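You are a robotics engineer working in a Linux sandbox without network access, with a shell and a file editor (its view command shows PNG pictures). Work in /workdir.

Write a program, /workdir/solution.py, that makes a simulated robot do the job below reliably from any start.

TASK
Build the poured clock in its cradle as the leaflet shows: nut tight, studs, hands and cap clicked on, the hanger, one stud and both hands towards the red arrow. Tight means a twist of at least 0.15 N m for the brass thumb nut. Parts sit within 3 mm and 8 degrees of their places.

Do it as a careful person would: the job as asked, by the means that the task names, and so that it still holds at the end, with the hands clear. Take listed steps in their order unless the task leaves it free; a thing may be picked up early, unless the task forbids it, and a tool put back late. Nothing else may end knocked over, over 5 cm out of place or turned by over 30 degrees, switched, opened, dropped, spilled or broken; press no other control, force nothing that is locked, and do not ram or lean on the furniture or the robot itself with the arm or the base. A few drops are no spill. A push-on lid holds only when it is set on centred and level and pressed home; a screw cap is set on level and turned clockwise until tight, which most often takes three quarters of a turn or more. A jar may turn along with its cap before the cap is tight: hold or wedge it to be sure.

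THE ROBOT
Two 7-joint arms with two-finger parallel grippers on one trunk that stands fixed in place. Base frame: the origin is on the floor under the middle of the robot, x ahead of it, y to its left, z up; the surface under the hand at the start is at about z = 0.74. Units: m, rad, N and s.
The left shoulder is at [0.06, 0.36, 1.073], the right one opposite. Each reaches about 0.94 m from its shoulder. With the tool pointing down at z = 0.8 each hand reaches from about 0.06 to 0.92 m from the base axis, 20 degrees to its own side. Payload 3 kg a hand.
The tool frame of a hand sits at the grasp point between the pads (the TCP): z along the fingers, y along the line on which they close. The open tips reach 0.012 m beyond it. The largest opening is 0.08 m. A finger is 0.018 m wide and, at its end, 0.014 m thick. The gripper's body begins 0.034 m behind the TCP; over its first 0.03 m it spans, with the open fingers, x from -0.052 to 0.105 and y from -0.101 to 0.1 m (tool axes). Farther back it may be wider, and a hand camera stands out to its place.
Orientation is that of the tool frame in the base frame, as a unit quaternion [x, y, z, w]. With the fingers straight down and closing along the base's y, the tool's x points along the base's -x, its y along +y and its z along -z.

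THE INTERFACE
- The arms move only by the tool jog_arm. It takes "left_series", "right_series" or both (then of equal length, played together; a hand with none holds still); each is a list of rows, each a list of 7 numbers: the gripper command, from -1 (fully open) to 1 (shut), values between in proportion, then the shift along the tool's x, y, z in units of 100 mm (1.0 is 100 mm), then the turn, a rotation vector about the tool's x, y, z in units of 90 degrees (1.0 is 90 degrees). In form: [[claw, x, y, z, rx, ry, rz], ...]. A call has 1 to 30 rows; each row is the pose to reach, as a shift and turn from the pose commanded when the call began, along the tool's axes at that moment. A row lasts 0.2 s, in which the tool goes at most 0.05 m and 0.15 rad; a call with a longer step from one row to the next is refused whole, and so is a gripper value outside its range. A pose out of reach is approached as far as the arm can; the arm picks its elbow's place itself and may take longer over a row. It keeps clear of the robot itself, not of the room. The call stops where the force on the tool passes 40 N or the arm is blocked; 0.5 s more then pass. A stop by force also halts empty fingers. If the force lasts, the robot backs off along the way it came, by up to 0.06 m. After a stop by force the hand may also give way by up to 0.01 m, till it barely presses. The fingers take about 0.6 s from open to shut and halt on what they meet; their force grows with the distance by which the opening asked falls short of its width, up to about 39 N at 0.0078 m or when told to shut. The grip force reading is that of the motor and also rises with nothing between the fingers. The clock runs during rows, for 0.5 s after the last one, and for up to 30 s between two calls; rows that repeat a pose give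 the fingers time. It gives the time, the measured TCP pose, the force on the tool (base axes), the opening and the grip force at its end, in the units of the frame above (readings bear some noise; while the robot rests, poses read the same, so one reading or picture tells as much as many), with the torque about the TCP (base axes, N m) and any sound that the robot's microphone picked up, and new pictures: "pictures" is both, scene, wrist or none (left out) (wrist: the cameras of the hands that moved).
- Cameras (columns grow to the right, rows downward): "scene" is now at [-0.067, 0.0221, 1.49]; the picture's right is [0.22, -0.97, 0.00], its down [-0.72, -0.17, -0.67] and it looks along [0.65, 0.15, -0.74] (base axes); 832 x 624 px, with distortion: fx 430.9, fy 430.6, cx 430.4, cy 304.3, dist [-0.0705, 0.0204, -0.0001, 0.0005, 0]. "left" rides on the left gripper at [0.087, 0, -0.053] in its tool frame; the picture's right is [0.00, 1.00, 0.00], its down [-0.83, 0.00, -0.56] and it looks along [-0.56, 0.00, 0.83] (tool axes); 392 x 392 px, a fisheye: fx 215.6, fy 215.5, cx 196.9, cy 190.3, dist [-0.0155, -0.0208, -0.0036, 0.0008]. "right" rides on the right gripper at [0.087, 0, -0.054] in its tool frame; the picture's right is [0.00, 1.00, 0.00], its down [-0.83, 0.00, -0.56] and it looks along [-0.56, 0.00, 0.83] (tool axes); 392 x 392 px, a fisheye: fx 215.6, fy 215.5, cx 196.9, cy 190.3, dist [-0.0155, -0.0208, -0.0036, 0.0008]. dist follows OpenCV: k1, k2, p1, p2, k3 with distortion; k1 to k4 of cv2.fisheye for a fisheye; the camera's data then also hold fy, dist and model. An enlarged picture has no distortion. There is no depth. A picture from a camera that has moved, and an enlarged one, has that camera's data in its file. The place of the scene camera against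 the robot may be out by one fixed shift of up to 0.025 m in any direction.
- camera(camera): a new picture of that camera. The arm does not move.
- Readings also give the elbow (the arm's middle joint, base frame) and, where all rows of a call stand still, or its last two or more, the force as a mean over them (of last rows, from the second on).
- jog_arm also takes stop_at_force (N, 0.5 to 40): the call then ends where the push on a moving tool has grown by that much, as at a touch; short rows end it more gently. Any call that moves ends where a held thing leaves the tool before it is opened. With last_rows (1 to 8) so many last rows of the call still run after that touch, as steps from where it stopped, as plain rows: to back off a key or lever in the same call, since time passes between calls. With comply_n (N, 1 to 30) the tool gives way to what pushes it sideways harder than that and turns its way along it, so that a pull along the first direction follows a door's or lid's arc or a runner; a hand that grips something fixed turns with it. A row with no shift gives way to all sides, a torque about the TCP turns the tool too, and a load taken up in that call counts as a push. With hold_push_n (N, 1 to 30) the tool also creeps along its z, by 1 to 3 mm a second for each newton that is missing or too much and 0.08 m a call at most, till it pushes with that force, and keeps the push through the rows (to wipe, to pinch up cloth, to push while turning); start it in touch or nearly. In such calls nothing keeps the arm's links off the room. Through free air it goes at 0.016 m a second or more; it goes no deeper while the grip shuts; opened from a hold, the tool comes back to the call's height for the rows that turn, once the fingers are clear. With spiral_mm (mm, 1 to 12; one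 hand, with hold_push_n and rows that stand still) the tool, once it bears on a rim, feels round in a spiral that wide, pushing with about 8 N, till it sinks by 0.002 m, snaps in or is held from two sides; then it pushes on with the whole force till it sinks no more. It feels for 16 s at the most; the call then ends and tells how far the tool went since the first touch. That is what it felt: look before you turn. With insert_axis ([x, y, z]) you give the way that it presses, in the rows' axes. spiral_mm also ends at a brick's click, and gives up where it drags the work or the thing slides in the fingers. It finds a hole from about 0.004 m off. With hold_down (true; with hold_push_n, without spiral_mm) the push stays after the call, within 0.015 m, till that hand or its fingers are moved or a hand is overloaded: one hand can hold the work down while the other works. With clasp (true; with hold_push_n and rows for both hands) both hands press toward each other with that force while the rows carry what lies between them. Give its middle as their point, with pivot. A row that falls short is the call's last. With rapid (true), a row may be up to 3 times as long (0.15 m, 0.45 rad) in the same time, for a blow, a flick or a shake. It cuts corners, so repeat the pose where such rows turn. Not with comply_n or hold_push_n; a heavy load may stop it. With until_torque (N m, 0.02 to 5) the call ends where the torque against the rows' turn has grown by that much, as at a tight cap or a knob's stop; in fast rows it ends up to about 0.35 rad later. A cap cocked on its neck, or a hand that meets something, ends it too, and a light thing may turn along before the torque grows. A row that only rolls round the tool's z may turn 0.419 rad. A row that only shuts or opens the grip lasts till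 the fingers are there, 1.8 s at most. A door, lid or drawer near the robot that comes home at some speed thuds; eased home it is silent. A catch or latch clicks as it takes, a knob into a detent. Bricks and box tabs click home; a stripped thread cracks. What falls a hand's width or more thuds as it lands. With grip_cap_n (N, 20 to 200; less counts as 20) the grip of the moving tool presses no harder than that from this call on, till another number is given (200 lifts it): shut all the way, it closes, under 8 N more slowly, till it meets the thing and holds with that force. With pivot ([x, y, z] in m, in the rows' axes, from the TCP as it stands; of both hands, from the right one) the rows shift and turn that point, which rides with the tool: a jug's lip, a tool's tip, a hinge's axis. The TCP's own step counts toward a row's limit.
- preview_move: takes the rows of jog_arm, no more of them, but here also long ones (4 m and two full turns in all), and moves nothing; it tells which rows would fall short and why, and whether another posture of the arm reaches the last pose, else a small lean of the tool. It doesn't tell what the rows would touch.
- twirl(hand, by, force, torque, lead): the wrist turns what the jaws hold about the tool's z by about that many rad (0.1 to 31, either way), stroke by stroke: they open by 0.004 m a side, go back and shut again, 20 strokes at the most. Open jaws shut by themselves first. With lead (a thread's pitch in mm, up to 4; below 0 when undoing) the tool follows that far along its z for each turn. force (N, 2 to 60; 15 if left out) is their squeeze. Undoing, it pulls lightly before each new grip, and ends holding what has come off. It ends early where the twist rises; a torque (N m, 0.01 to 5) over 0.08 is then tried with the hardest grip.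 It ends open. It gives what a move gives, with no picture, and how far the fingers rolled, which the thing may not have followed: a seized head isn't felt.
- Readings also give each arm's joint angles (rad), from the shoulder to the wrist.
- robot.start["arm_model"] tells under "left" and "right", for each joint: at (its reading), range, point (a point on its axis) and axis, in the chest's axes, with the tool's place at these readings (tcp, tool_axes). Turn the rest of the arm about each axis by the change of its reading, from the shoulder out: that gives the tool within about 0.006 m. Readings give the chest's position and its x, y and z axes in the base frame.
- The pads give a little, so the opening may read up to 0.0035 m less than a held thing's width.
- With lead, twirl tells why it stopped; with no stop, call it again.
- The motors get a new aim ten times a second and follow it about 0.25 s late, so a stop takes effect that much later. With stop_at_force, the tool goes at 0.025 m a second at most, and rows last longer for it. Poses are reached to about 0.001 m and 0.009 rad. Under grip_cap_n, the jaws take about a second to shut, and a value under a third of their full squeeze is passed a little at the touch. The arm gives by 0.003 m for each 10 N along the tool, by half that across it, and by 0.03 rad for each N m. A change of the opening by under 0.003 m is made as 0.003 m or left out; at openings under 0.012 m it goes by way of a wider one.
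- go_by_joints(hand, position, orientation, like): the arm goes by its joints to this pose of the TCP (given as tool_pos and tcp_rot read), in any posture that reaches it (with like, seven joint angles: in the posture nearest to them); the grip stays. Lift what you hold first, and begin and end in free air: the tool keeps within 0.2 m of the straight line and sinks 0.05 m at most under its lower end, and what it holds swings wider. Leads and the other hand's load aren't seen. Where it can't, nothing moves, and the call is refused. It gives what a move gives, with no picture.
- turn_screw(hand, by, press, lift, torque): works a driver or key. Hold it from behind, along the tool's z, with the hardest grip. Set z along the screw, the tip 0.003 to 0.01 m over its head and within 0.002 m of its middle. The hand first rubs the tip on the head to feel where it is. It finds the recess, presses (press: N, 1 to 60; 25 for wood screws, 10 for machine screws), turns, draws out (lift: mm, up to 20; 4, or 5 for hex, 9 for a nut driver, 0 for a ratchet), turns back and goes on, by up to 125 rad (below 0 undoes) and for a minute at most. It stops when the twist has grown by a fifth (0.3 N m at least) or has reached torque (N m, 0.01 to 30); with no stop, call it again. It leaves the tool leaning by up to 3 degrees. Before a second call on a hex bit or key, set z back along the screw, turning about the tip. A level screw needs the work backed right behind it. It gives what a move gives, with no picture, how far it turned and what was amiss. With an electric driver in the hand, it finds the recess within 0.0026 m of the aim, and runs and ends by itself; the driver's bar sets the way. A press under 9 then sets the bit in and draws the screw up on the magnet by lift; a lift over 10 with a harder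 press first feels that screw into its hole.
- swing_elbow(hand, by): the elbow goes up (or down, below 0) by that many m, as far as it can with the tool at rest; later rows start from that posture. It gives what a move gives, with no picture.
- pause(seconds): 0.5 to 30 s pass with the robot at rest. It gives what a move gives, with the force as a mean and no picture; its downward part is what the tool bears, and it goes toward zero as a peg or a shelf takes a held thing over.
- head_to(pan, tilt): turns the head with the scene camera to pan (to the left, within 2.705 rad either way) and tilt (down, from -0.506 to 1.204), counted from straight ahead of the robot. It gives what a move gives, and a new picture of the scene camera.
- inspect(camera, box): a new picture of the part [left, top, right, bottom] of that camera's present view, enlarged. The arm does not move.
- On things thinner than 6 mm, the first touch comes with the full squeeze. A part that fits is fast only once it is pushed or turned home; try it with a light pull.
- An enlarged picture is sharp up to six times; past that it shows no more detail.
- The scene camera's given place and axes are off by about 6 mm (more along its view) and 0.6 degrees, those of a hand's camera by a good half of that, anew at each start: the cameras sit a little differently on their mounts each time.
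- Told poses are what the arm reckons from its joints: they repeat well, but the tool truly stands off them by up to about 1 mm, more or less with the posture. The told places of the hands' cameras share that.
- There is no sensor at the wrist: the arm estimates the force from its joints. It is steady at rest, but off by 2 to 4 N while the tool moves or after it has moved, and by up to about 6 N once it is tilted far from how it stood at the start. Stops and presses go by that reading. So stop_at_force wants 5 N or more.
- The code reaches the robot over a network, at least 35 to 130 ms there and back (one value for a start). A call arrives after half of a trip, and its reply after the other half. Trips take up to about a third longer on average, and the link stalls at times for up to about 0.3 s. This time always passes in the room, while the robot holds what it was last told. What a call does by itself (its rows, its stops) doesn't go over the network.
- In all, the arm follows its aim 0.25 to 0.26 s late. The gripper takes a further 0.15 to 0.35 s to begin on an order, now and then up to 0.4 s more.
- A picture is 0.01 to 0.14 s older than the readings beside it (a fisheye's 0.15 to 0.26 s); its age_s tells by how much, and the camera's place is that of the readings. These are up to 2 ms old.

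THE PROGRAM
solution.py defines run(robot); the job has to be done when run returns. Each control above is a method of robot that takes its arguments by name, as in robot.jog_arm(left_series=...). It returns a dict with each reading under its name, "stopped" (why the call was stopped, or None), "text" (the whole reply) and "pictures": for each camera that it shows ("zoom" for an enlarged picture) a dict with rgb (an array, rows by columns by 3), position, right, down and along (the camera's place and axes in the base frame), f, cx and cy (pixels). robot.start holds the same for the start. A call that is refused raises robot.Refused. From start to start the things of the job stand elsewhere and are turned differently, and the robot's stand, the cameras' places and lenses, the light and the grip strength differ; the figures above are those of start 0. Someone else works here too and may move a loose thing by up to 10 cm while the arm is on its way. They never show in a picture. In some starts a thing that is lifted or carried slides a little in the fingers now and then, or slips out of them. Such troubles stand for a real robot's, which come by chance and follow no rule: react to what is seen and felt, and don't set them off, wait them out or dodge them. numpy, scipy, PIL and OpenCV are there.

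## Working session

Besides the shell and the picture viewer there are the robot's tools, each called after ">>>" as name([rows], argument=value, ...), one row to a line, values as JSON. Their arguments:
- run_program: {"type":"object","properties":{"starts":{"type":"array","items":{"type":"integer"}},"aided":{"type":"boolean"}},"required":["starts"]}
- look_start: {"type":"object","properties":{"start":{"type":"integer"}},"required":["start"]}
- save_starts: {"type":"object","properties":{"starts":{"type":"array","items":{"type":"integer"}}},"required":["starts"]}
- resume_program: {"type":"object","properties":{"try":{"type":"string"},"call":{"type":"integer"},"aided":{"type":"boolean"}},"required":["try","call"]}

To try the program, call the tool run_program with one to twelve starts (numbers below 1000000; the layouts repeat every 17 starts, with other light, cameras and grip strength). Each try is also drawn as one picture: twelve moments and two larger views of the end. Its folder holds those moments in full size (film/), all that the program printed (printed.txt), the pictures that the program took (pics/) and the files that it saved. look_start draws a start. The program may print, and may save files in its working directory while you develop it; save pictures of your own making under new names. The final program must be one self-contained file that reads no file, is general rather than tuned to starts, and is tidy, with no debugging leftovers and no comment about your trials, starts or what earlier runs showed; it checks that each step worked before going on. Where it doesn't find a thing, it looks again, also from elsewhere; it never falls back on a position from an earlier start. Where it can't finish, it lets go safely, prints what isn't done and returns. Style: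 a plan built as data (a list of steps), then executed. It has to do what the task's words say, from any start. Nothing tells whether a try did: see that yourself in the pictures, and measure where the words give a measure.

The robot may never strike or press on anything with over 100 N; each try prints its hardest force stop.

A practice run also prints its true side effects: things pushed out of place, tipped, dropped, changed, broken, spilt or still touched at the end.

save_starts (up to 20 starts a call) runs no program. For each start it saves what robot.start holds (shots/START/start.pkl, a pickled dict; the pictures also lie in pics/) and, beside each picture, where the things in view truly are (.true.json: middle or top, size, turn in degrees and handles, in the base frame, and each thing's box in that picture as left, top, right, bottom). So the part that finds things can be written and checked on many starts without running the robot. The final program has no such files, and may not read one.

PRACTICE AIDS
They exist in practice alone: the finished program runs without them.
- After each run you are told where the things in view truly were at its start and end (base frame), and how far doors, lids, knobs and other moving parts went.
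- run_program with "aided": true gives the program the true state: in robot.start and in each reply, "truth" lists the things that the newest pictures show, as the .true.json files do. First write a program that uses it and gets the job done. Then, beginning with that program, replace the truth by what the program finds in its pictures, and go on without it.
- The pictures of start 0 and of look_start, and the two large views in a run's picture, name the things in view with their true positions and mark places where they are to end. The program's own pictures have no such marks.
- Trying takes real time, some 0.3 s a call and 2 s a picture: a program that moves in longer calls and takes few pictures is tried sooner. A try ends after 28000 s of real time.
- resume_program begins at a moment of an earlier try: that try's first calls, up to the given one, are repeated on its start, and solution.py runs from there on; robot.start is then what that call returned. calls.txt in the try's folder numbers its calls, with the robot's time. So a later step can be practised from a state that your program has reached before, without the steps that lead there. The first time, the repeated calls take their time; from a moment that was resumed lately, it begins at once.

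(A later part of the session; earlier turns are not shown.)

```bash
                                        lambda heading: abs(wrap(heading - self.clock.yaw, 90 * DEG)) < 25 * DEG)
            self.lift_face(arm, self.stand)
            self.lay_face(arm, underside, heading, seat.lead)
            self.begun = seat
        self.map_bench()
        found = self.measure("face", self.target(seat), 3)
        if not self.is_seated(seat, found.pose, self.target(seat)) or found.pose.tilt > 2 * DEG:
            raise Trouble("the face does not lie flat round the shaft")
        self.head.refresh

    def read_skew(self, arm):
        face = self.clock + POST_TOP * UP
        views = self.examine(face(points_of(PARTS["face"].shape)), 8, arm)
        found = likeliest(views, PARTS["face"].shape, [guess(face, 2, 0.1)])
        if found.support < 0.6:
            raise Trouble("the face is not where it was")
        self.skew = wrap(hole_bearing(views, found.pose) - self.clock.yaw, 90 * DEG)
        return found.pose

    def align_face(self, arm):
        """Turns the loose face with both fingertips until a stud hole is towards the arrow."""
        for _ in range(6):
            face = self.read_skew(arm)
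            if abs(self.skew) < 1.5 * DEG:
                return
            swing = -1.15 * self.skew
            touch = Pose(face.at + (6 * MM + TIP) * UP, attitude(bearing(face.at - arm.shoulder) - swing / 2))
            arm.travel(touch + 0.025 * UP, self.terrain, 0.07)
            arm.lower(touch + -3 * MM * UP, slow=7 * MM)
            start = arm.pose + -1.5 * MM * UP
            arm.follow([start] + arm.line(start, Pose(start.at, turn(z=swing) @ start.rot), 8 * MM), touching=True)
            arm.rise(0.03)
        raise Trouble("the face does not turn")

    # ------------------------------------------------------------ the nut

    def screw(self, arm, seat, turns):
        """Turns the nut clockwise (or back) by at most so many turns, and tells whether it came tight."""
        if not arm.load:
            part, target = PARTS["nut"], self.target(seat)
            nut = self.measure("nut", target + seat.proud / 2 * UP, 2, arm).pose
            tool = Pose(nut.at + (TIP + 3 * MM) * UP, attitude(bearing(nut.at - arm.shoulder)))
            arm.travel(tool + 0.025 * UP, self.terrain, part.width + GAP)
            if arm.lower(tool) > 2 * MM:
                raise Trouble("something is in the way at the nut")
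        arm.load, tight = None, False
        for _ in range(abs(turns)):
            way = float(np.sign(turns))
            reply = self.rig.call("twirl", hand=arm.side, by=way * 6.3, force=20 if turns > 0 else 60, lead=way * 0.75,
                                  **{"torque": 0.25} if turns > 0 else {})
            arm.take_measured()
            tight = "twist" in (reply["stopped"] or "")
            if tight:
                break
        self.let_go(arm)
        return tight

    def fit_nut(self, seat):
        arm, _ = self.seat_part(seat)
        tight = arm.load and self.screw(arm, seat, 4)
        for _ in range(3):
            if tight:
                self.screw(arm, seat, -1)
            self.align_face(arm)
            tight = self.screw(arm, seat, 8)
            if not tight:
                raise Trouble("the nut does not come tight")
            self.read_skew(arm)
            if abs(self.skew) < 3.5 * DEG:
                break
        else:
            raise Trouble("the face turns away from the arrow")
        if not self.is_seated(seat, self.measure("nut", self.target(seat), 2, arm).pose, self.target(seat), 0):
            raise Trouble("the nut is not down on the face")

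    # ------------------------------------------------------------ studs, hands and cap

    def pressing_poses(self, seat, target):
        """Tool poses that put a fingertip on a part, and the opening for them.

        The clock would tip under a push on a stud alone, so the other finger bears on the face beyond the shaft.
        """
        top = target.at + (seat.proud + PARTS[seat.kind].height) * UP
        if seat.kind != "stud":
            opening, across = (0.0 if seat.kind == "cap" else 0.01), 0.0
            frames = spun(Pose(top))
        else:
            opening, across = WIDEST, 47 * MM
            frames = [flat(top, target.yaw) @ Pose(rot=turn(y=-3 * DEG) @ turn(z=side * 90 * DEG)) for side in (1, -1)]
        poses = []
        for frame, lean in product(frames, (0, 10, -10, 20, -20)):
            rot = frame.rot @ attitude(0, lean * DEG)
            contact = [8 * MM * np.sign(lean), across * np.sign(rot[:, 1] @ target.rot[:, 0]), TIP]
            poses.append(Pose(top - rot @ contact, rot))
        return poses, opening

    def press(self, arm, touch, stride):
        """Pushes straight down, harder with each stride, until the part snaps or the arm's limit is reached."""
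        rest_force = arm.force
        if arm.lower(touch + -3 * MM * UP, slow=7 * MM) > 6 * MM:
            raise Trouble("the part stands too high")
        push = arm.aim
        while push.at[2] > touch.at[2] - 0.035:
            push += np.r_[0.12 * MM * (arm.force - rest_force)[:2], -stride]
            reply = arm.move(push, touching=True)
            if reply.get("heard") == "snap" or reply["stopped"]:
                break
        arm.rise(0.03)
        return reply.get("heard") == "snap"

    def click_on(self, seat):
        arm, target = self.seat_part(seat)
        if arm.load:
            self.let_go(arm)
        poses, opening = self.pressing_poses(seat, target)
        arm, touch = best_pose(self.arms, self.terrain, poses, finger_points(opening, opening) - [0, 0, 0.01])
        self.park(keep=arm)
        for stride in (2.5 * MM, 6 * MM):
            arm.travel(touch + 0.03 * UP, self.terrain, max(opening, 0.03))
            seen = self.glance(arm, seat, target)
            arm.grip(opening)
            if self.press(arm, touch + (seen.at - target.at) * [1, 1, 0], stride):
                arm.grip(max(opening, 0.03))
                self.glance(arm, seat, target)
                return
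        raise Trouble(f"the {seat.kind} does not click")

    # ------------------------------------------------------------ getting out of trouble

    def recover(self):
        """Puts down what the hands hold and takes them out of the way."""
        for arm in self.arms:
            if arm.load and arm.reading("grip_width") < 2 * MM:
                arm.load = None
            if arm.load == "face":
                self.lay_face(arm, self.stand.at, np.sign(arm.shoulder[1]) * -70 * DEG, 25 * MM)
            elif arm.load:
                arm.rise(0.03)
                part, spot = PARTS[arm.load], self.free_spot()
                tools = [goal @ arm.hold.inverse for goals in self.stopovers(part) for goal in goals]
                tools.append(Pose(spot + 0.02 * UP, attitude(bearing(spot - arm.shoulder))))
                tool = min(tools, key=lambda tool: posture_cost(arm, tool))
                arm.travel(tool + 0.02 * UP, self.terrain)
                arm.lower(tool, slow=0.02)
                self.let_go(arm)
            elif arm.aim.at[2] < TABLE + 0.1:
                self.let_go(arm)
        self.park()

    def carry_out(self, step):
        for self.attempt in range(ATTEMPTS):
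            try:
                if self.attempt:
                    self.recover()
                step.action(self, step.seat)
            except Trouble as trouble:
                print(f"{step.text}: {trouble}")
            else:
                self.fitted += [step.seat] if step.seat else []
                return True
        return False


def seat_for(kind, height, proud, lead, miss, landmark, radius=0.0, hour=0):
    """A seat from sizes in mm above the table, its landmark given in the same way."""
    pose = flat((0, 0, 0), -hour * 30 * DEG) @ Pose([radius * MM, 0, height * MM])
    return Seat(kind, pose, proud * MM, lead * MM, miss * MM, placed(landmark, Pose(-height * MM * UP)))


def shaft_above(height):
    return [(cue, drum(radius, max(low, height), high)) for cue, radius, low, high
            in (("brass", 4.6, 52, 60), (None, 2.5, 61, 68), ("brass", 1.5, 68, 77)) if high > height]


NUT_ON = [("brass", drum(11.2, 52, 61))]
YELLOW_ON = NUT_ON + [(None, block([0, 43], [-6, 6], [64, 66.5])), ("brass", drum(8.2, 62.5, 66.5))]
WHITE_ON = YELLOW_ON + [(None, block([0, 61], [-6, 6], [69, 71.5])), ("white", drum(8.2, 67.5, 71.5))]

PLAN = [
    Step("look over the bench", Job.get_ready, None),
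    Step("movement into the nest, hanger to the arrow", Job.fit_movement, seat_for("movement", 30, 0, 9, 6, POSTS)),
    Step("face over the shaft", Job.fit_face, seat_for("face", 46, 0, 34, 0, [])),
    Step("nut tight, a stud hole to the arrow", Job.fit_nut, seat_for("nut", 52, 5.2, 20, 4, shaft_above(52))),
    *(Step(f"stud clicked in at {hour} o'clock", Job.click_on,
           seat_for("stud", 52, 1.3, 4.2, 4.2, [("hole", drum(2.5, 52))], HOLE_CIRCLE, hour)) for hour in (12, 3, 6, 9)),
    Step("yellow hand clicked on, to the arrow", Job.click_on,
         seat_for("yellow hand", 62.5, 1.5, 13, 4, NUT_ON + shaft_above(61))),
    Step("white hand clicked on, to the arrow", Job.click_on,
         seat_for("white hand", 67.5, 1.5, 8, 6, YELLOW_ON + shaft_above(66.5))),
    Step("cap clicked on", Job.click_on, seat_for("cap", 72, 1.5, 4, 4, WHITE_ON + shaft_above(71.5))),
]


def run(robot):
    job = Job(robot)
    for index, step in enumerate(PLAN):
        if not job.carry_out(step):
            print("Not done: " + "; ".join(step.text for step in PLAN[index:]))
            break
    else:
        print("The clock is built.")
    job.recover()
EOF
python3 - <<'EOF'
s=open('a_base.py').read()
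s=s.replace('''def attitude(heading''','''def off_ray(eye, through, point):
    """How far a point lies off the ray from the eye through another one."""
    return norm(np.cross(through - eye, point - eye)) / norm(through - eye)


def attitude(heading''')
open('a_base.py','w').write(s)
s=open('e_survey.py').read()
a=s.index('    def miss(self'); b=s.index('    def learn')
s=s[:a]+s[b:]
open('e_survey.py','w').write(s)
s=open('g_job.py').read()
s=s.replace("self.head.miss(seen(middle), known(middle))","off_ray(self.head.camera.at, seen(middle), known(middle))").replace("        self.head.refresh\n","")
open('g_job.py','w').write(s)
s=open('b_vision.py').read()
s=s.replace('''def nudged(''','''def widened(estimate, shifts):
    return estimate._replace(cov=estimate.cov + guess(None, shifts, 0).cov)


def nudged(''')
s=s.replace('''    outline = view.outline(shape, pose, 6)
''','''    outline = view.outline(shape, pose, 6)
    if len(outline.points) < 6:
        raise Trouble("a thing is out of sight")
''')
open('b_vision.py','w').write(s)
EOF
cat > ../dev/hook.py <<'EOF'


# ---- dev only
import pickle, builtins, time, traceback, os, io, sys, copy
np.set_printoptions(precision=4, suppress=True, linewidth=250)
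_log=open('log.txt','w'); os.makedirs('obs',exist_ok=True)
D=dict(calls=0,obs=0,quiet=0,truth={},t0=time.time(),views=[])
def log(*a): builtins.print(*a,file=_log,flush=True)
def print(*a): builtins.print(*a); log('>>>',*a)
def ps(p): return f"{(p.at*1000).round(1)} yaw {p.yaw/DEG:.1f} tilt {p.tilt/DEG:.1f}"
def ts(p): return f"{(p.at*1000).round(1)} hd {wrap(bearing(p.rot[:,1])-np.pi/2)/DEG:.0f} ln {np.arcsin(p.rot[2,0])/DEG:.0f} rl {np.arcsin(p.rot[2,1])/DEG:.0f}"
def who():
    f=sys._getframe(2); out=[]
    while f:
        n=f.f_code.co_name
        if n not in ('follow','call','zoom','wrapped','run','carry_out','<module>','<lambda>','<listcomp>','<genexpr>','move') and f.f_code.co_filename==who.__code__.co_filename: out.append(n)
        f=f.f_back
    return '<'.join(out[:2])
def patch(obj,name):
    def deco(fn):
        old=obj[name] if isinstance(obj,dict) else getattr(obj,name)
        def wrapped(*a,**k): return fn(old,*a,**k)
        if isinstance(obj,dict): obj[name]=wrapped
        else: setattr(obj,name,wrapped)
    return deco
@patch(Rig,'call')
def _(old,self,control,**k):
    D['calls']+=1; r=old(self,control,**k); D['last']=r
    for t in r.get('truth') or []: D['truth'].setdefault(D['calls'],[]).append(t)
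    if control!='inspect':
        side=k.get('hand') or ('left' if 'left_series' in k else 'right'); arm=self.arms[side=='right']
        extra=(r['stopped'] or '')[:60]+' '+str(r.get('heard') or '')+(f" rolled {r.get('fingers rolled')} M{r[side+'_moment']}" if control=='twirl' else '')
        log(f"{D['calls']} {r['time']:.0f}s {who().replace('_<','')} {side[0]} {ts(arm.pose)} F{arm.force.round(0)} w{arm.reading('grip_width')*1000:.1f} {extra}")
    return r
def overlay(view,shape,pose,tag):
    im=cv2.resize(np.nan_to_num(view.rgb,nan=90).clip(0,255).astype(np.uint8),None,fx=1.5,fy=1.5,interpolation=cv2.INTER_CUBIC)
    for p in view.project(view.outline(shape,pose,6).points):
        if abs(p).max()<3000: cv2.circle(im,tuple(((p+0.5)*1.5-0.5).round().astype(int).tolist()),1,(0,255,0),-1)
    cv2.putText(im,tag,(3,20),0,0.7,(255,0,255),2); cv2.imwrite(f"obs/{D['obs']:03d}.jpg",im[...,::-1]); D['obs']+=1
def near_truth(pose):
    if not D['truth']: return ''
    T=D['truth'][max(D['truth'])]
    if max(D['truth'])<D['calls']: return ''
    T=sorted((t for t in T if 'board' not in t['name'] and 'leaf' not in t['name']),key=lambda t:norm(np.array(t['centre'])-pose.at))[:2]
    return ' || '+' '.join(f"{t['name'].split()[-2 if 'hand' in t['name'] else -1]}{(np.array(t['centre'])*1000).round().astype(int).tolist()}y{wrap((t['yaw']+90)*DEG)/DEG:.0f}t{t['tilt']}" for t in T)
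def record(views,shape,first,e):
    if SAVE: pickle.dump(([dict(rgb=np.nan_to_num(v.rgb,nan=0).round().clip(0,255).astype(np.uint8),cam=(v.camera.at,v.camera.rot),f=v.focal,m=v.middle) for v in views],shape,[(g.pose.at,g.pose.rot,g.cov) for g in first]),open(f"obs/{D['obs']:03d}.pkl",'wb'))
@patch(globals(),'observe')
def _(old,view,shape,est):
    e=old(view,shape,est)
    if not D['quiet']:
        log(f"   obs{D['obs']} {who().replace('_<','')} s{e.support:.2f} {ps(e.pose)} d{((e.pose.at-est.pose.at)*1000).round(1)}{near_truth(e.pose) if e.pose.at[2]>.5 else ''}"); record([view],shape,[est],e); overlay(view,shape,e.pose,f"{D['obs']} {e.support:.2f}")
    return e
@patch(globals(),'likeliest')
def _(old,views,shape,guesses):
    D['quiet']+=1
    try: e=old(views,shape,guesses)
    finally: D['quiet']-=1
    log(f"   obs{D['obs']} {who().replace('_<','')} s{e.support:.2f} {ps(e.pose)} d{((e.pose.at-guesses[0].pose.at)*1000).round(1)}{near_truth(e.pose)}"); record(views,shape,guesses,e)
    for v in views: overlay(v,shape,e.pose,f"{D['obs']} {e.support:.2f}")
    return e
@patch(globals(),'plan_route')
def _(old,arms,terrain,part,start,goals,leans):
    t=time.time(); r=old(arms,terrain,part,start,goals,leans)
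    log(f"   route {time.time()-t:.1f}s",'none' if not r else f"{r.arm.side} cost {r.cost:.2f} mid {(r.hold(part.middle)*1000).round(1)} pick {ts(r.pick)} place {ts(r.place)}"); return r
@patch(Head,'refresh')
def _(old,self):
    old(self); S=self.survey
    log('   survey',' '.join(f"{k[:3]}:{','.join(str((p.at[:2]*1000).round().astype(int).tolist()) for p in v)}" for k,v in S.things.items() if v).replace(', ',' '))
    im=np.nan_to_num(np.fmax.reduce([v.sample(BENCH) for v in self.views])).clip(0,255).astype(np.uint8)
    for k,v in S.things.items():
        for p in v: cv2.circle(im,tuple(int(c) for c in cells(p.at))[::-1],int(PARTS[k].width*500)+5,(0,255,0) if k=='stud' else (255,0,255),1)
    cv2.imwrite(f"obs/survey{D['calls']:04d}.jpg",im[::-1,::-1,::-1])
@patch(Job,'read_skew')
def _(old,self,*a):
    r=old(self,*a); log(f"   skew {self.skew/DEG:.1f} (clock yaw {self.clock.yaw/DEG:.1f})"); return r
class _P(pickle.Pickler):
    def persistent_id(s,o):
        if o is D['robot']: return 'robot'
        if isinstance(o,type) and globals().get(o.__name__) is o and o.__module__==Job.__module__: return 'c'+o.__name__
        if isinstance(o,Seat): return 's'+str([st.seat is o for st in PLAN].index(True))
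        if isinstance(o,(Survey,View)): return 'none'
class _U(pickle.Unpickler):
    def persistent_load(s,k): return D['robot'] if k=='robot' else None if k=='none' else globals()[k[1:]] if k[0]=='c' else PLAN[int(k[1:])].seat
def dump(o,f):
    def enc(o):
        if isinstance(o,Seat): return ('@seat',[st.seat is o for st in PLAN].index(True))
        if isinstance(o,Pose): return ('@pose',o.at,o.rot)
        if isinstance(o,list): return [enc(x) for x in o]
        return o
    j=o; pickle.dump(dict(start=D['start'],calls=D['calls'],job={k:enc(v) for k,v in vars(j).items() if k not in('rig','arms','head','terrain')},heights=cv2.imencode('.png',((j.terrain.heights-TABLE)*10000).astype(np.uint16))[1],
        arms=[{k:enc(v) for k,v in vars(a).items() if k in('aim','doubt','samples','lens','told_lens','opening','load','hold')} for a in j.arms],
        head=j.head and {k:enc(v) for k,v in vars(j.head).items() if k in('lessons','optics','told','camera')}),open(f,'wb'))
def restore(robot,f):
    s=pickle.load(open(f,'rb'))
    def dec(o):
        if isinstance(o,tuple) and o and isinstance(o[0],str): return PLAN[o[1]].seat if o[0]=='@seat' else Pose(o[1],o[2])
        return [dec(x) for x in o] if isinstance(o,list) else o
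    class Fake: start=s['start']
    j=Job(Fake); j.rig.robot=robot; D['start']=s['start']; D['calls']=s['calls']
    j.rig.readings=robot.start if 'left_tool_pos' in robot.start else j.rig.call('pause',seconds=0.5)
    vars(j).update({k:dec(v) for k,v in s['job'].items()}); j.terrain=Terrain(cv2.imdecode(s['heights'],-1)/10000+TABLE)
    for a,v in zip(j.arms,s['arms']): vars(a).update({k:dec(x) for k,x in v.items()})
    if s['head']: j.head=Head.__new__(Head); vars(j.head).update({k:dec(v) for k,v in s['head'].items()},rig=j.rig)
    return j
_Job=Job
@patch(Job,'carry_out')
def _(old,self,step):
    i=[s is step for s in PLAN].index(True)
    if i<FIRST or i>LAST: return True
    dump(self,f'state{i}.pkl'); log(f"=== step {i} at call {D['calls']} real {time.time()-D['t0']:.0f}s: {step.text}"); return old(self,step)
_run=run
def run(robot):
    global Job
    D['robot']=robot; D['start']=dict(robot.start)
    if RESUME: j=restore(robot,f'/workdir/runs/{RESUME}/state{FIRST}.pkl'); Job=lambda r:j
    try: _run(robot)
    except Exception: print(traceback.format_exc()[-1500:])
    log(f"=== end at call {D['calls']} real {time.time()-D['t0']:.0f}s")
EOF
cat > ../dev/mk <<'EOF'
#!/bin/bash
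# mk [final] | mk LAST ATTEMPTS [RUN FIRST]
cd /workdir
if [ "$1" = final ]; then cat src/[a-z]_*.py > solution.py; exit; fi
{ cat src/[a-z]_*.py dev/hook.py; echo "LAST=${1:-99}; ATTEMPTS=${2:-ATTEMPTS}; RESUME='$3'; FIRST=${4:-0}; SAVE=${SAVE:-1}"; [ -n "$EXTRA" ] && cat $EXTRA; } > solution.py
python3 -m py_compile solution.py && rm -rf __pycache__
[ -n "$3" ] && grep "=== step $4 " runs/$3/log.txt
exit 0
EOF
cat > ../dev/ob <<'EOF'
#!/usr/bin/env python3
import sys,glob,cv2,os
sys.path.insert(0,'/workdir/dev')
from mont import mont
run=sorted(glob.glob('/workdir/runs/*'+sys.argv[1]))[-1]; idx=list(eval(sys.argv[2])); idx=[i for i in idx if os.path.exists(f'{run}/obs/{i:03d}.jpg')]
mont([cv2.imread(f'{run}/obs/{i:03d}.jpg')[...,::-1] for i in idx],'/tmp/m.png',int(sys.argv[3]) if len(sys.argv)>3 else 4,int(sys.argv[4]) if len(sys.argv)>4 else 400)
EOF
chmod +x ../dev/mk ../dev/ob; python3 - <<'EOF'
s=open('/workdir/dev/hook.py').read()
a=s.index('class _P('); b=s.index('def dump(')
open('/workdir/dev/hook.py','w').write(s[:a]+s[b:])
EOF
../dev/mk 99 2; wc -l *.py; cd /tmp && python3 -c "
import importlib.util as u; s=u.spec_from_file_location('s','/workdir/solution.py'); m=u.module_from_spec(s); s.loader.exec_module(m)"; rm -rf /workdir/__pycache__
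```

```text
  101 a_base.py
  157 b_vision.py
  114 c_parts.py
  267 d_arm.py
  165 e_survey.py
   82 f_plan.py
  641 g_job.py
 1527 total
```

>>> run_program(starts=[4], aided=true)

```text
start 4: the program ran to its end; ended at 264 s after 135 calls; force stops 0; side effects: none; picture: runs/027_start4/film.png
truly, at the start (base frame, m): clock cradle middle [0.694, 0.036, 0.763], turned 104.0 degrees; black clock movement middle [0.513, 0.298, 0.773], turned 48.0 degrees; poured clock face middle [0.676, 0.331, 0.782], turned -97.0 degrees; brass thumb nut middle [0.397, -0.166, 0.744], turned -25.0 degrees; brass hour stud middle [0.739, -0.278, 0.756], turned 111.0 degrees; brass hour stud middle [0.671, -0.357, 0.756], turned -138.0 degrees; brass hour stud middle [0.824, -0.305, 0.756], turned 127.0 degrees; brass hour stud middle [0.711, -0.239, 0.756], turned 102.0 degrees; short yellow hand middle [0.64, -0.185, 0.759], turned -90.0 degrees; long white hand middle [0.649, -0.245, 0.759], turned -90.0 degrees; red centre cap middle [0.686, -0.169, 0.753], turned -86.0 degrees; clock face board middle [0.627, 0.337, 0.759], turned -97.0 degrees; clock leaflet middle [0.947, 0.043, 0.873], turned -90.0 degrees; clock hand board middle [0.678, -0.25, 0.749], turned -90.0 degrees
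truly, at the end (base frame, m): clock cradle middle [0.694, 0.036, 0.763], turned 104.0 degrees; black clock movement middle [0.701, 0.037, 0.794], turned 104.0 degrees; poured clock face middle [0.71, 0.039, 0.789], turned -98.0 degrees; brass thumb nut middle [0.449, 0.001, 0.744], turned -4.0 degrees; brass hour stud middle [0.739, -0.278, 0.756], turned 111.0 degrees; brass hour stud middle [0.671, -0.357, 0.756], turned -138.0 degrees; brass hour stud middle [0.824, -0.305, 0.756], turned 127.0 degrees; brass hour stud middle [0.711, -0.239, 0.756], turned 102.0 degrees; short yellow hand middle [0.64, -0.185, 0.759], turned -90.0 degrees; long white hand middle [0.649, -0.245, 0.759], turned -90.0 degrees; red centre cap middle [0.686, -0.169, 0.753], turned -86.0 degrees; clock face board middle [0.627, 0.337, 0.759], turned -97.0 degrees
nut tight, a stud hole to the arrow: the place of the nut is not where it was
nut tight, a stud hole to the arrow: the place of the nut is not where it was
Not done: nut tight, a stud hole to the arrow; stud clicked in at 12 o'clock; stud clicked in at 3 o'clock; stud clicked in at 6 o'clock; stud clicked in at 9 o'clock; yellow hand clicked on, to the arrow; white hand clicked on, to the arrow; cap clicked on
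```

```bash
cd /workdir; ls; ls runs | tail -5; wc -l src/*; cat runs/027_start4/log.txt | cut -c1-220 | head -200
```

```text
dev
pics
runs
shots
solution.py
src
start0
026_start26
026_start27
026_start29
026_start32
027_start4
  101 src/a_base.py
  157 src/b_vision.py
  114 src/c_parts.py
  267 src/d_arm.py
  165 src/e_survey.py
   82 src/f_plan.py
  641 src/g_job.py
 1527 total
=== step 0 at call 0 real 0s: look over the bench
1 6s travel<get_ready l [ 339.9  499.4 1009. ] hd 15 ln -0 rl -0 F[-0.  1.  2.] w79.9  
   obs0 calibrate<get_ready s0.75 [ 1.5 -0.5  1.5] yaw -0.0 tilt 0.0 d[ 1.5 -0.5  1.5]
3 11s travel<get_ready r [ 339.9 -499.7 1010.5] hd -15 ln 0 rl 0 F[ 1.  2. -0.] w79.9  
   obs1 calibrate<get_ready s0.75 [ 3.1 -3.1 -0.1] yaw 0.0 tilt 0.0 d[ 3.1 -3.1 -0.1]
5 13s __init_get_ready r [ 339.9 -499.7 1010.5] hd -15 ln 0 rl 0 F[ 1.  2. -0.] w79.9  
   survey cra:[729 64] mov:[532 322] fac:[696 363] nut:[406 -144] stu:[682 -339],[752 -259],[724 -219],[839 -286] yel:[636 -164] whi:[638 -225] cap:[699 -148]
8 20s travel<examine l [737.2 109.  937.6] hd -20 ln 0 rl 0 F[-0. -0.  0.] w79.9  
9 22s travel<examine l [754.5   8.1 926.8] hd -25 ln 0 rl 0 F[-0.  1. -1.] w79.9  
11 24s travel<examine l [726.6  88.6 898.4] hd -25 ln 0 rl -0 F[0. 1. 0.] w79.9  
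   obs2 identify<measure s0.96 [710.4  38.8 739.9] yaw -166.4 tilt 0.0 d[-18.3 -25.7  -0.1] || cradle[694, 36, 763]y-166t0 cap[686, -169, 753]y4t0
13 31s travel<park l [ 356.3  497.9 1006.6] hd 14 ln 0 rl 0 F[-1.  1. -2.] w79.9  
14 32s travel<park l [ 340.3  499.5 1010.6] hd 15 ln 0 rl 0 F[ 1. -0. -1.] w79.9  
   survey cra:[710 36] mov:[515 292] fac:[676 331] nut:[391 -167] stu:[664 -360],[817 -309],[732 -281],[704 -242] yel:[619 -188] whi:[621 -249] cap:[681 -172]
=== step 1 at call 16 real 28s: movement into the nest, hanger to the arrow
   survey cra:[710 36] mov:[516 292] fac:[676 331] nut:[391 -167] stu:[664 -360],[732 -281],[817 -309],[704 -242] yel:[619 -188] whi:[621 -249] cap:[681 -172]
19 38s travel<examine l [569.8 253.4 861.7] hd -9 ln -0 rl 0 F[ 1.  1. -0.] w79.9  
21 41s travel<examine l [520.7 321.4 832.2] hd -9 ln -0 rl 0 F[-1.  1. -1.] w79.9  
   obs4 identify<measure s0.87 [520.8 292.  748.4] yaw 47.6 tilt 0.7 d[ 5.2  0.4 -0.6] || movement[513, 298, 773]y138t0 face[676, 331, 782]y-7t0
   route 0.2s left cost 0.62 mid [0. 0. 8.] pick [520.6 292.  765.5] hd -42 ln -1 rl 0 place [710.4  38.8 785.9] hd 14 ln 0 rl 0
23 42s travel<pick l [520.7 321.3 832.2] hd -9 ln -0 rl 0 F[-1.  0. -1.] w79.9  
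24 44s travel<pick l [520.5 292.  790.4] hd -42 ln -1 rl -0 F[-2. -1. -1.] w76.0  
   obs6 pick<bring s0.87 [520.7 291.7 748.9] yaw 137.7 tilt 0.6 d[-0.1 -0.3  0.5] || movement[513, 298, 773]y138t0 face[676, 331, 782]y-7t0
26 46s grip<pick l [520.5 291.9 790.4] hd -42 ln -1 rl -0 F[-1. -1. -1.] w66.1  
27 46s lower<pick l [519.9 292.  773.1] hd -42 ln -0 rl 0 F[ 0.  1. -1.] w66.1  
28 48s lower<pick l [520.7 291.9 765.1] hd -42 ln -1 rl 0 F[-1.  0. -0.] w66.1  
29 50s grip<pick l [520.7 291.9 765.1] hd -42 ln -1 rl 0 F[-1.  1. -0.] w55.1  
30 52s rise<pick l [519.9 291.7 795.2] hd -42 ln -1 rl 0 F[ 0.  0. -0.] w55.1  
31 55s travel<insert l [645.4 158.8 839.6] hd 32 ln -0 rl -0 F[-2.  1. -2.] w55.1  
32 58s travel<insert l [710.1  38.4 813.5] hd 83 ln -0 rl 0 F[ 0.  1. -1.] w55.1  
   obs7 check_load<insert s0.85 [ 0.8  0.2 16.7] yaw -0.0 tilt 179.8 d[0.9 0.2 0.5]
   obs8 insert<bring s0.93 [706.8  39.8 769.2] yaw -166.4 tilt 0.0 d[-3.6  1.  -0.7] || cradle[694, 36, 763]y-166t0 movement[709, 29, 822]y-97t1
34 61s travel<insert l [710.4  38.9 800.6] hd 14 ln -0 rl -0 F[-0. -1. -2.] w55.1  
   obs9 check_load<insert s0.78 [ 1.   0.2 16.9] yaw -0.0 tilt 179.5 d[ 0.1 -0.   0.1]
   obs10 insert<bring s0.83 [707.5  40.  769.2] yaw -166.5 tilt 0.0 d[0.6 0.2 0.1] || cradle[694, 36, 763]y-166t0 movement[701, 36, 809]y-166t1
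36 62s insert<bring l [709.6  40.3 797.2] hd 13 ln -0 rl 0 F[-0.  0. -2.] w55.1  
37 64s lower<insert l [708.8  40.2 792.8] hd 14 ln -0 rl 0 F[-0. -1. -1.] w55.1 stopped in row 6 (left hand): the force on the tool changed  
38 65s rise<insert l [708.7  40.2 796.3] hd 14 ln -0 rl 0 F[1. 1. 0.] w55.1  
39 66s insert<bring l [707.   40.  797.3] hd 14 ln -1 rl -0 F[-0.  0. -0.] w55.1  
40 68s lower<insert l [707.2  39.9 792.7] hd 14 ln -0 rl 0 F[ 1. -1.  1.] w55.1 stopped in row 7 (left hand): the force on the tool changed  
41 69s rise<insert l [707.2  40.  796.4] hd 14 ln -0 rl -0 F[-0. -0. -1.] w55.1  
42 70s insert<bring l [709.6  39.5 797.6] hd 13 ln -1 rl 1 F[-0.  1. -2.] w55.1  
43 72s lower<insert l [709.2  39.6 785.8] hd 14 ln -0 rl 0 F[ 1. -1.  2.] w55.1  
44 74s let_go<fit_movement l [709.1  39.5 784.9] hd 14 ln -0 rl 0 F[-0.  0. -0.] w65.2  
45 75s rise<let_go l [709.   39.9 814.7] hd 13 ln -0 rl 0 F[ 2.  0. -2.] w65.2  
46 76s travel<examine l [709.2  40.  814.6] hd 14 ln -0 rl 0 F[ 2.  1. -2.] w65.2  
47 78s travel<examine l [750.2 -13.9 886.6] hd -26 ln -0 rl 0 F[-1.  1. -1.] w79.9  
49 80s travel<examine l [724.1  65.4 856.8] hd -26 ln -0 rl 0 F[0. 2. 0.] w79.9  
   obs11 identify<measure s0.76 [709.3  38.5 769.5] yaw -166.3 tilt 0.5 d[-1.2 -0.3 -0.4] || cradle[694, 36, 763]y-166t0 movement[700, 37, 794]y-167t0
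=== step 2 at call 50 real 81s: face over the shaft
51 88s travel<park l [ 372.6  495.  1000.5] hd 12 ln 0 rl -0 F[-0.  3.  1.] w79.9  
52 89s travel<park l [ 341.   500.3 1010.3] hd 15 ln 0 rl 0 F[-0.  0.  2.] w79.9  
   survey cra:[711 36] mov:[738 38] fac:[678 330] nut:[392 -166] stu:[662 -359],[703 -242],[730 -280],[815 -309] yel:[618 -187] whi:[619 -248] cap:[680 -171]
55 95s travel<examine l [735.8 295.6 911.4] hd -3 ln 0 rl 0 F[0. 1. 0.] w79.9  
57 97s travel<examine l [678.9 359.8 882. ] hd -3 ln 0 rl 0 F[1. 1. 0.] w79.9  
   obs13 identify<measure s0.95 [676.7 331.5 778.2] yaw 0.0 tilt 0.8 d[-1.3  1.8 -0.8] || face[676, 331, 782]y-7t0 movement[700, 37, 794]y-167t0
59 101s travel<lift_face l [648.4 411.9 802.5] hd 20 ln 0 rl -51 F[ 0.  2. -1.] w79.9  
   obs15 lift_face<fit_face s0.83 [674.9 330.5 778.4] yaw -0.0 tilt 0.1 d[-1.8 -1.   0.1] || face[676, 331, 782]y-7t0 movement[700, 37, 794]y-167t0
61 104s lift_face<fit_face l [661.4 374.  802.5] hd 20 ln 0 rl -51 F[ 0.  2. -1.] w79.9  
62 107s lift_face<fit_face l [654.9 390.3 800.2] hd 20 ln -0 rl -49 F[-0.  2. -2.] w21.2  
63 108s grip<lift_face l [657.2 388.9 804.2] hd 20 ln -0 rl -51 F[ 2. -1.  7.] w15.7  
64 111s lift_face<fit_face l [657.1 386.2 828.8] hd 21 ln 0 rl -67 F[ 0.  1. -4.] w5.9  
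65 113s lift_face<fit_face l [656.7 385.7 878.6] hd 21 ln 0 rl -67 F[ 0. -1. -2.] w5.9  
66 117s travel<lay_face l [686.4 100.5 852.7] hd 19 ln -0 rl -72 F[-0.  0. -2.] w5.9  
   obs16 lay_face<fit_face s0.82 [705.8  35.7 827.7] yaw -160.2 tilt 17.9 d[-2.7 -3.9 -0.9] || face[709, 37, 831]y-9t18 movement[700, 37, 794]y-167t0
68 118s lay_face<fit_face l [689.8 103.7 853.9] hd 19 ln -0 rl -72 F[ 1.  0. -2.] w5.9  
   obs17 lay_face<fit_face s0.84 [709.   39.1 829.1] yaw -160.2 tilt 17.9 d[-0.2  0.1  0.2] || face[713, 41, 833]y-9t18 movement[700, 37, 794]y-167t0
70 119s lay_face<fit_face l [689.8 103.7 853.9] hd 19 ln -0 rl -72 F[ 1.  0. -2.] w5.9  
71 120s lay_face<fit_face l [690.  103.7 850.2] hd 19 ln -0 rl -72 F[ 2. -0. -1.] w5.9  
72 124s lower<lay_face l [690.  104.1 833.4] hd 19 ln -0 rl -72 F[-1.  2. -1.] w5.9  
73 130s lay_face<fit_face l [682.9 124.3 810.5] hd 20 ln 0 rl -52 F[ 1.  1. -2.] w78.7  
74 132s lay_face<fit_face l [675.3 143.  889.6] hd 20 ln 0 rl -52 F[-0.  2. -2.] w78.7  
75 136s travel<examine l [749.5 -15.2 918.2] hd -26 ln -0 rl -0 F[ 1.  1. -1.] w78.7  
77 138s travel<examine l [722.8  65.9 889. ] hd -26 ln -0 rl -0 F[-0.  0. -1.] w78.7  
   obs18 identify<measure s0.96 [711.6  38.5 785.5] yaw -166.4 tilt 0.9 d[ 2.3 -0.  -0.4] || face[710, 39, 789]y-8t0 movement[701, 37, 794]y-166t0
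=== step 3 at call 78 real 142s: nut tight, a stud hole to the arrow
79 145s travel<park l [ 371.7  494.3 1003.2] hd 12 ln 0 rl -0 F[ 1.  1. -0.] w78.7  
80 146s travel<park l [ 339.9  499.8 1010.3] hd 15 ln 0 rl -0 F[ 0. -0. -1.] w78.7  
   survey fac:[715 37] nut:[392 -167] stu:[664 -360],[817 -309],[732 -281],[704 -242] yel:[619 -188] whi:[621 -248] cap:[617 14],[681 -171]
83 153s travel<examine r [ 458.3 -162.3  821.6] hd 30 ln 0 rl -0 F[ 1. -1.  0.] w79.9  
85 155s travel<examine r [ 376.8 -141.6  792.6] hd 30 ln 0 rl -0 F[-1.  0.  1.] w79.9  
   obs20 identify<measure s0.77 [ 396.4 -167.3  740.2] yaw -0.0 tilt 0.1 d[ 4.7 -0.4  0.2] || nut[397, -166, 744]y65t0 yellow[640, -185, 759]y0t0
   route 0.1s left cost 0.55 mid [ 0.  0. 10.] pick [ 396.5 -167.3  754.5] hd -60 ln 0 rl -0 place [709.3  38.5 811.6] hd -1 ln 0 rl 0
87 162s travel<park r [ 346.3 -491.2 1003.1] hd -14 ln -0 rl 0 F[ 0.  1. -1.] w79.9  
88 164s travel<park r [ 339.7 -500.4 1009.2] hd -15 ln 0 rl 0 F[ 1.  1. -1.] w79.9  
89 164s travel<pick l [ 340.2  499.7 1010.3] hd 15 ln 0 rl -0 F[0. 0. 0.] w78.7  
90 172s travel<pick l [513.4  97.8 874.5] hd -36 ln 0 rl 0 F[-1.  1. -1.] w42.7  
91 176s travel<pick l [ 396.8 -167.1  778.9] hd -60 ln 0 rl 0 F[-0.  1.  1.] w42.7  
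   obs22 pick<bring s0.80 [ 398.  -166.3  739.5] yaw 0.0 tilt 0.1 d[ 1.6  1.  -0.7] || nut[397, -166, 744]y65t0 yellow[640, -185, 759]y0t0
93 176s grip<pick l [ 396.9 -167.3  779.1] hd -60 ln 0 rl 0 F[-1.  2.  1.] w32.6  
94 177s lower<pick l [ 398.  -166.   761.7] hd -60 ln 0 rl -0 F[1. 1. 0.] w32.6  
95 179s lower<pick l [ 398.3 -166.3  754.2] hd -60 ln 0 rl -0 F[-0.  1.  0.] w32.6  
96 181s grip<pick l [ 398.3 -166.4  754.6] hd -60 ln 0 rl -0 F[-0.  1.  1.] w21.4  
97 182s rise<pick l [ 398.2 -166.1  785. ] hd -60 ln 0 rl -0 F[ 0.  0. -2.] w21.4  
98 187s travel<insert l [710.1  38.7 850.1] hd 68 ln -0 rl 0 F[ 0. -1.  0.] w21.4  
   obs23 check_load<insert s0.76 [ 0.8  0.3 15.2] yaw 180.0 tilt 179.2 d[0.8 0.3 0.5]
   obs24 insert<bring s0.57 [708.   39.1 791.2] yaw -166.4 tilt 0.0 d[-1.3  0.6 -0.7] || face[710, 39, 789]y-8t0 movement[701, 37, 794]y-166t0
100 190s travel<insert l [708.8  38.1 838.1] hd -1 ln -0 rl 0 F[-2.  1. -1.] w21.4  
   obs25 check_load<insert s0.75 [ 0.9  0.4 15.2] yaw -180.0 tilt 178.8 d[ 0.   0.1 -0.1]
   obs26 insert<bring s0.27 [708.3  40.  790.2] yaw -166.4 tilt 0.0 d[ 0.3  0.9 -1. ] || face[710, 39, 789]y-8t0 movement[701, 37, 794]y-166t0
>>> nut tight, a stud hole to the arrow: the place of the nut is not where it was
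102 192s rise<recover l [708.8  38.3 868.2] hd -1 ln -0 rl 0 F[ 1.  1. -0.] w21.4  
103 195s travel<recover l [450.1  -0.2 779.6] hd -43 ln 0 rl -0 F[0. 1. 2.] w21.4  
104 199s lower<recover l [449.7   0.2 760.2] hd -43 ln -0 rl 0 F[1. 1. 1.] w21.4  
105 200s let_go<recover l [449.7   0.3 760.2] hd -43 ln -0 rl 0 F[1. 1. 1.] w31.3  
106 202s rise<let_go l [450.2   0.6 790.7] hd -43 ln -0 rl 0 F[ 0. -1.  0.] w31.3  
107 208s travel<park l [398.5 449.  974.8] hd 5 ln -0 rl -0 F[0. 1. 1.] w31.3  
108 210s travel<park l [ 340.   500.7 1009.4] hd 15 ln 0 rl 0 F[ 1. -0. -1.] w31.3  
   survey fac:[717 38] nut:[447 0] stu:[667 -358],[735 -280],[707 -240],[819 -306] yel:[622 -187] whi:[624 -247] cap:[618 15],[684 -170]
111 212s travel<examine l [ 340.1  500.7 1009.4] hd 15 ln 0 rl 0 F[ 1. -0. -1.] w31.3  
112 219s travel<examine l [535.8  97.1 854.7] hd 9 ln -0 rl 0 F[-0.  0. -0.] w79.9  
113 221s travel<examine l [509.8 -22.7 823.1] hd 7 ln -0 rl 0 F[-1. -0.  1.] w79.9  
115 223s travel<examine l [443.3  29.8 792.1] hd 7 ln -0 rl 0 F[-0.  0. -0.] w79.9  
   obs27 identify<measure s0.87 [448.8   1.1 739.4] yaw 0.0 tilt 0.2 d[ 1.8  1.  -0.6] || nut[449, 1, 744]y83t0 cradle[694, 36, 763]y-166t0
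   route 0.1s left cost 0.55 mid [ 0.  0. 10.] pick [448.8   1.2 754.5] hd -45 ln -0 rl 0 place [709.3  38.5 811.6] hd -1 ln 0 rl 0
117 225s travel<pick l [443.8  30.2 809.6] hd 7 ln -0 rl 0 F[-1.  2. -1.] w79.9  
118 228s travel<pick l [449.3   0.9 779.9] hd -45 ln -0 rl -0 F[-1. -0.  1.] w42.8  
   obs29 pick<bring s0.85 [450.    0.5 740.2] yaw 0.0 tilt 0.4 d[ 1.2 -0.6  0.9] || nut[449, 1, 744]y83t0 cradle[694, 36, 763]y-166t0
120 230s grip<pick l [449.3   0.9 780. ] hd -45 ln -0 rl -0 F[-1. -1.  0.] w32.9  
121 230s lower<pick l [450.1   0.8 762.9] hd -45 ln -0 rl -0 F[0. 1. 0.] w32.9  
122 232s lower<pick l [450.2  -0.  754.8] hd -45 ln -0 rl -0 F[-0. -1. -0.] w32.9  
123 234s grip<pick l [450.3  -0.  754.8] hd -45 ln -0 rl -0 F[-0. -1. -0.] w21.2  
124 235s rise<pick l [449.8   0.5 785.1] hd -45 ln -0 rl -0 F[-0. -1.  0.] w21.2  
125 239s travel<insert l [709.   38.9 849.7] hd 68 ln -0 rl -0 F[ 0.  0. -1.] w21.2  
   obs30 check_load<insert s0.77 [ 1.7  0.3 15.4] yaw 180.0 tilt 179.4 d[1.2 0.3 0.8]
   obs31 insert<bring s0.57 [708.   39.3 791.1] yaw -166.4 tilt 0.0 d[-1.2  0.8 -0.8] || face[710, 39, 789]y-8t0 movement[701, 37, 794]y-166t0
127 243s travel<insert l [710.2  38.2 837.8] hd -1 ln -0 rl 0 F[-0.  0. -1.] w21.2  
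   obs32 check_load<insert s0.75 [ 1.7  0.4 15.4] yaw -180.0 tilt 178.9 d[-0.  0. -0.]
   obs33 insert<bring s0.26 [708.3  39.9 790.7] yaw -166.4 tilt 0.0 d[ 0.3  0.6 -0.4] || face[710, 39, 789]y-8t0 movement[701, 37, 794]y-166t0
>>> nut tight, a stud hole to the arrow: the place of the nut is not where it was
>>> Not done: nut tight, a stud hole to the arrow; stud clicked in at 12 o'clock; stud clicked in at 3 o'clock; stud clicked in at 6 o'clock; stud clicked in at 9 o'clock; yellow hand clicked on, to the arrow; white hand
129 244s rise<recover l [710.3  38.5 868.5] hd -1 ln -0 rl 0 F[-1.  0. -1.] w21.2  
130 248s travel<recover l [449.4   0.4 779.8] hd -42 ln 0 rl -0 F[ 0.  1. -0.] w21.2  
131 252s lower<recover l [450.6  -0.1 760.1] hd -42 ln 0 rl 0 F[-0.  0.  1.] w21.2  
132 254s let_go<recover l [450.5  -0.1 760. ] hd -43 ln 0 rl 0 F[ 0. -1.  0.] w31.3  
133 255s rise<let_go l [450.7   0.1 790. ] hd -43 ln 0 rl 0 F[-0. -0. -1.] w31.3  
134 262s travel<park l [398.7 448.8 975.1] hd 5 ln 0 rl -0 F[0. 1. 1.] w31.3  
135 264s travel<park l [ 340.4  499.7 1010. ] hd 15 ln -0 rl 0 F[-0.  1.  1.] w31.3  
=== end at call 135 real 257s
```

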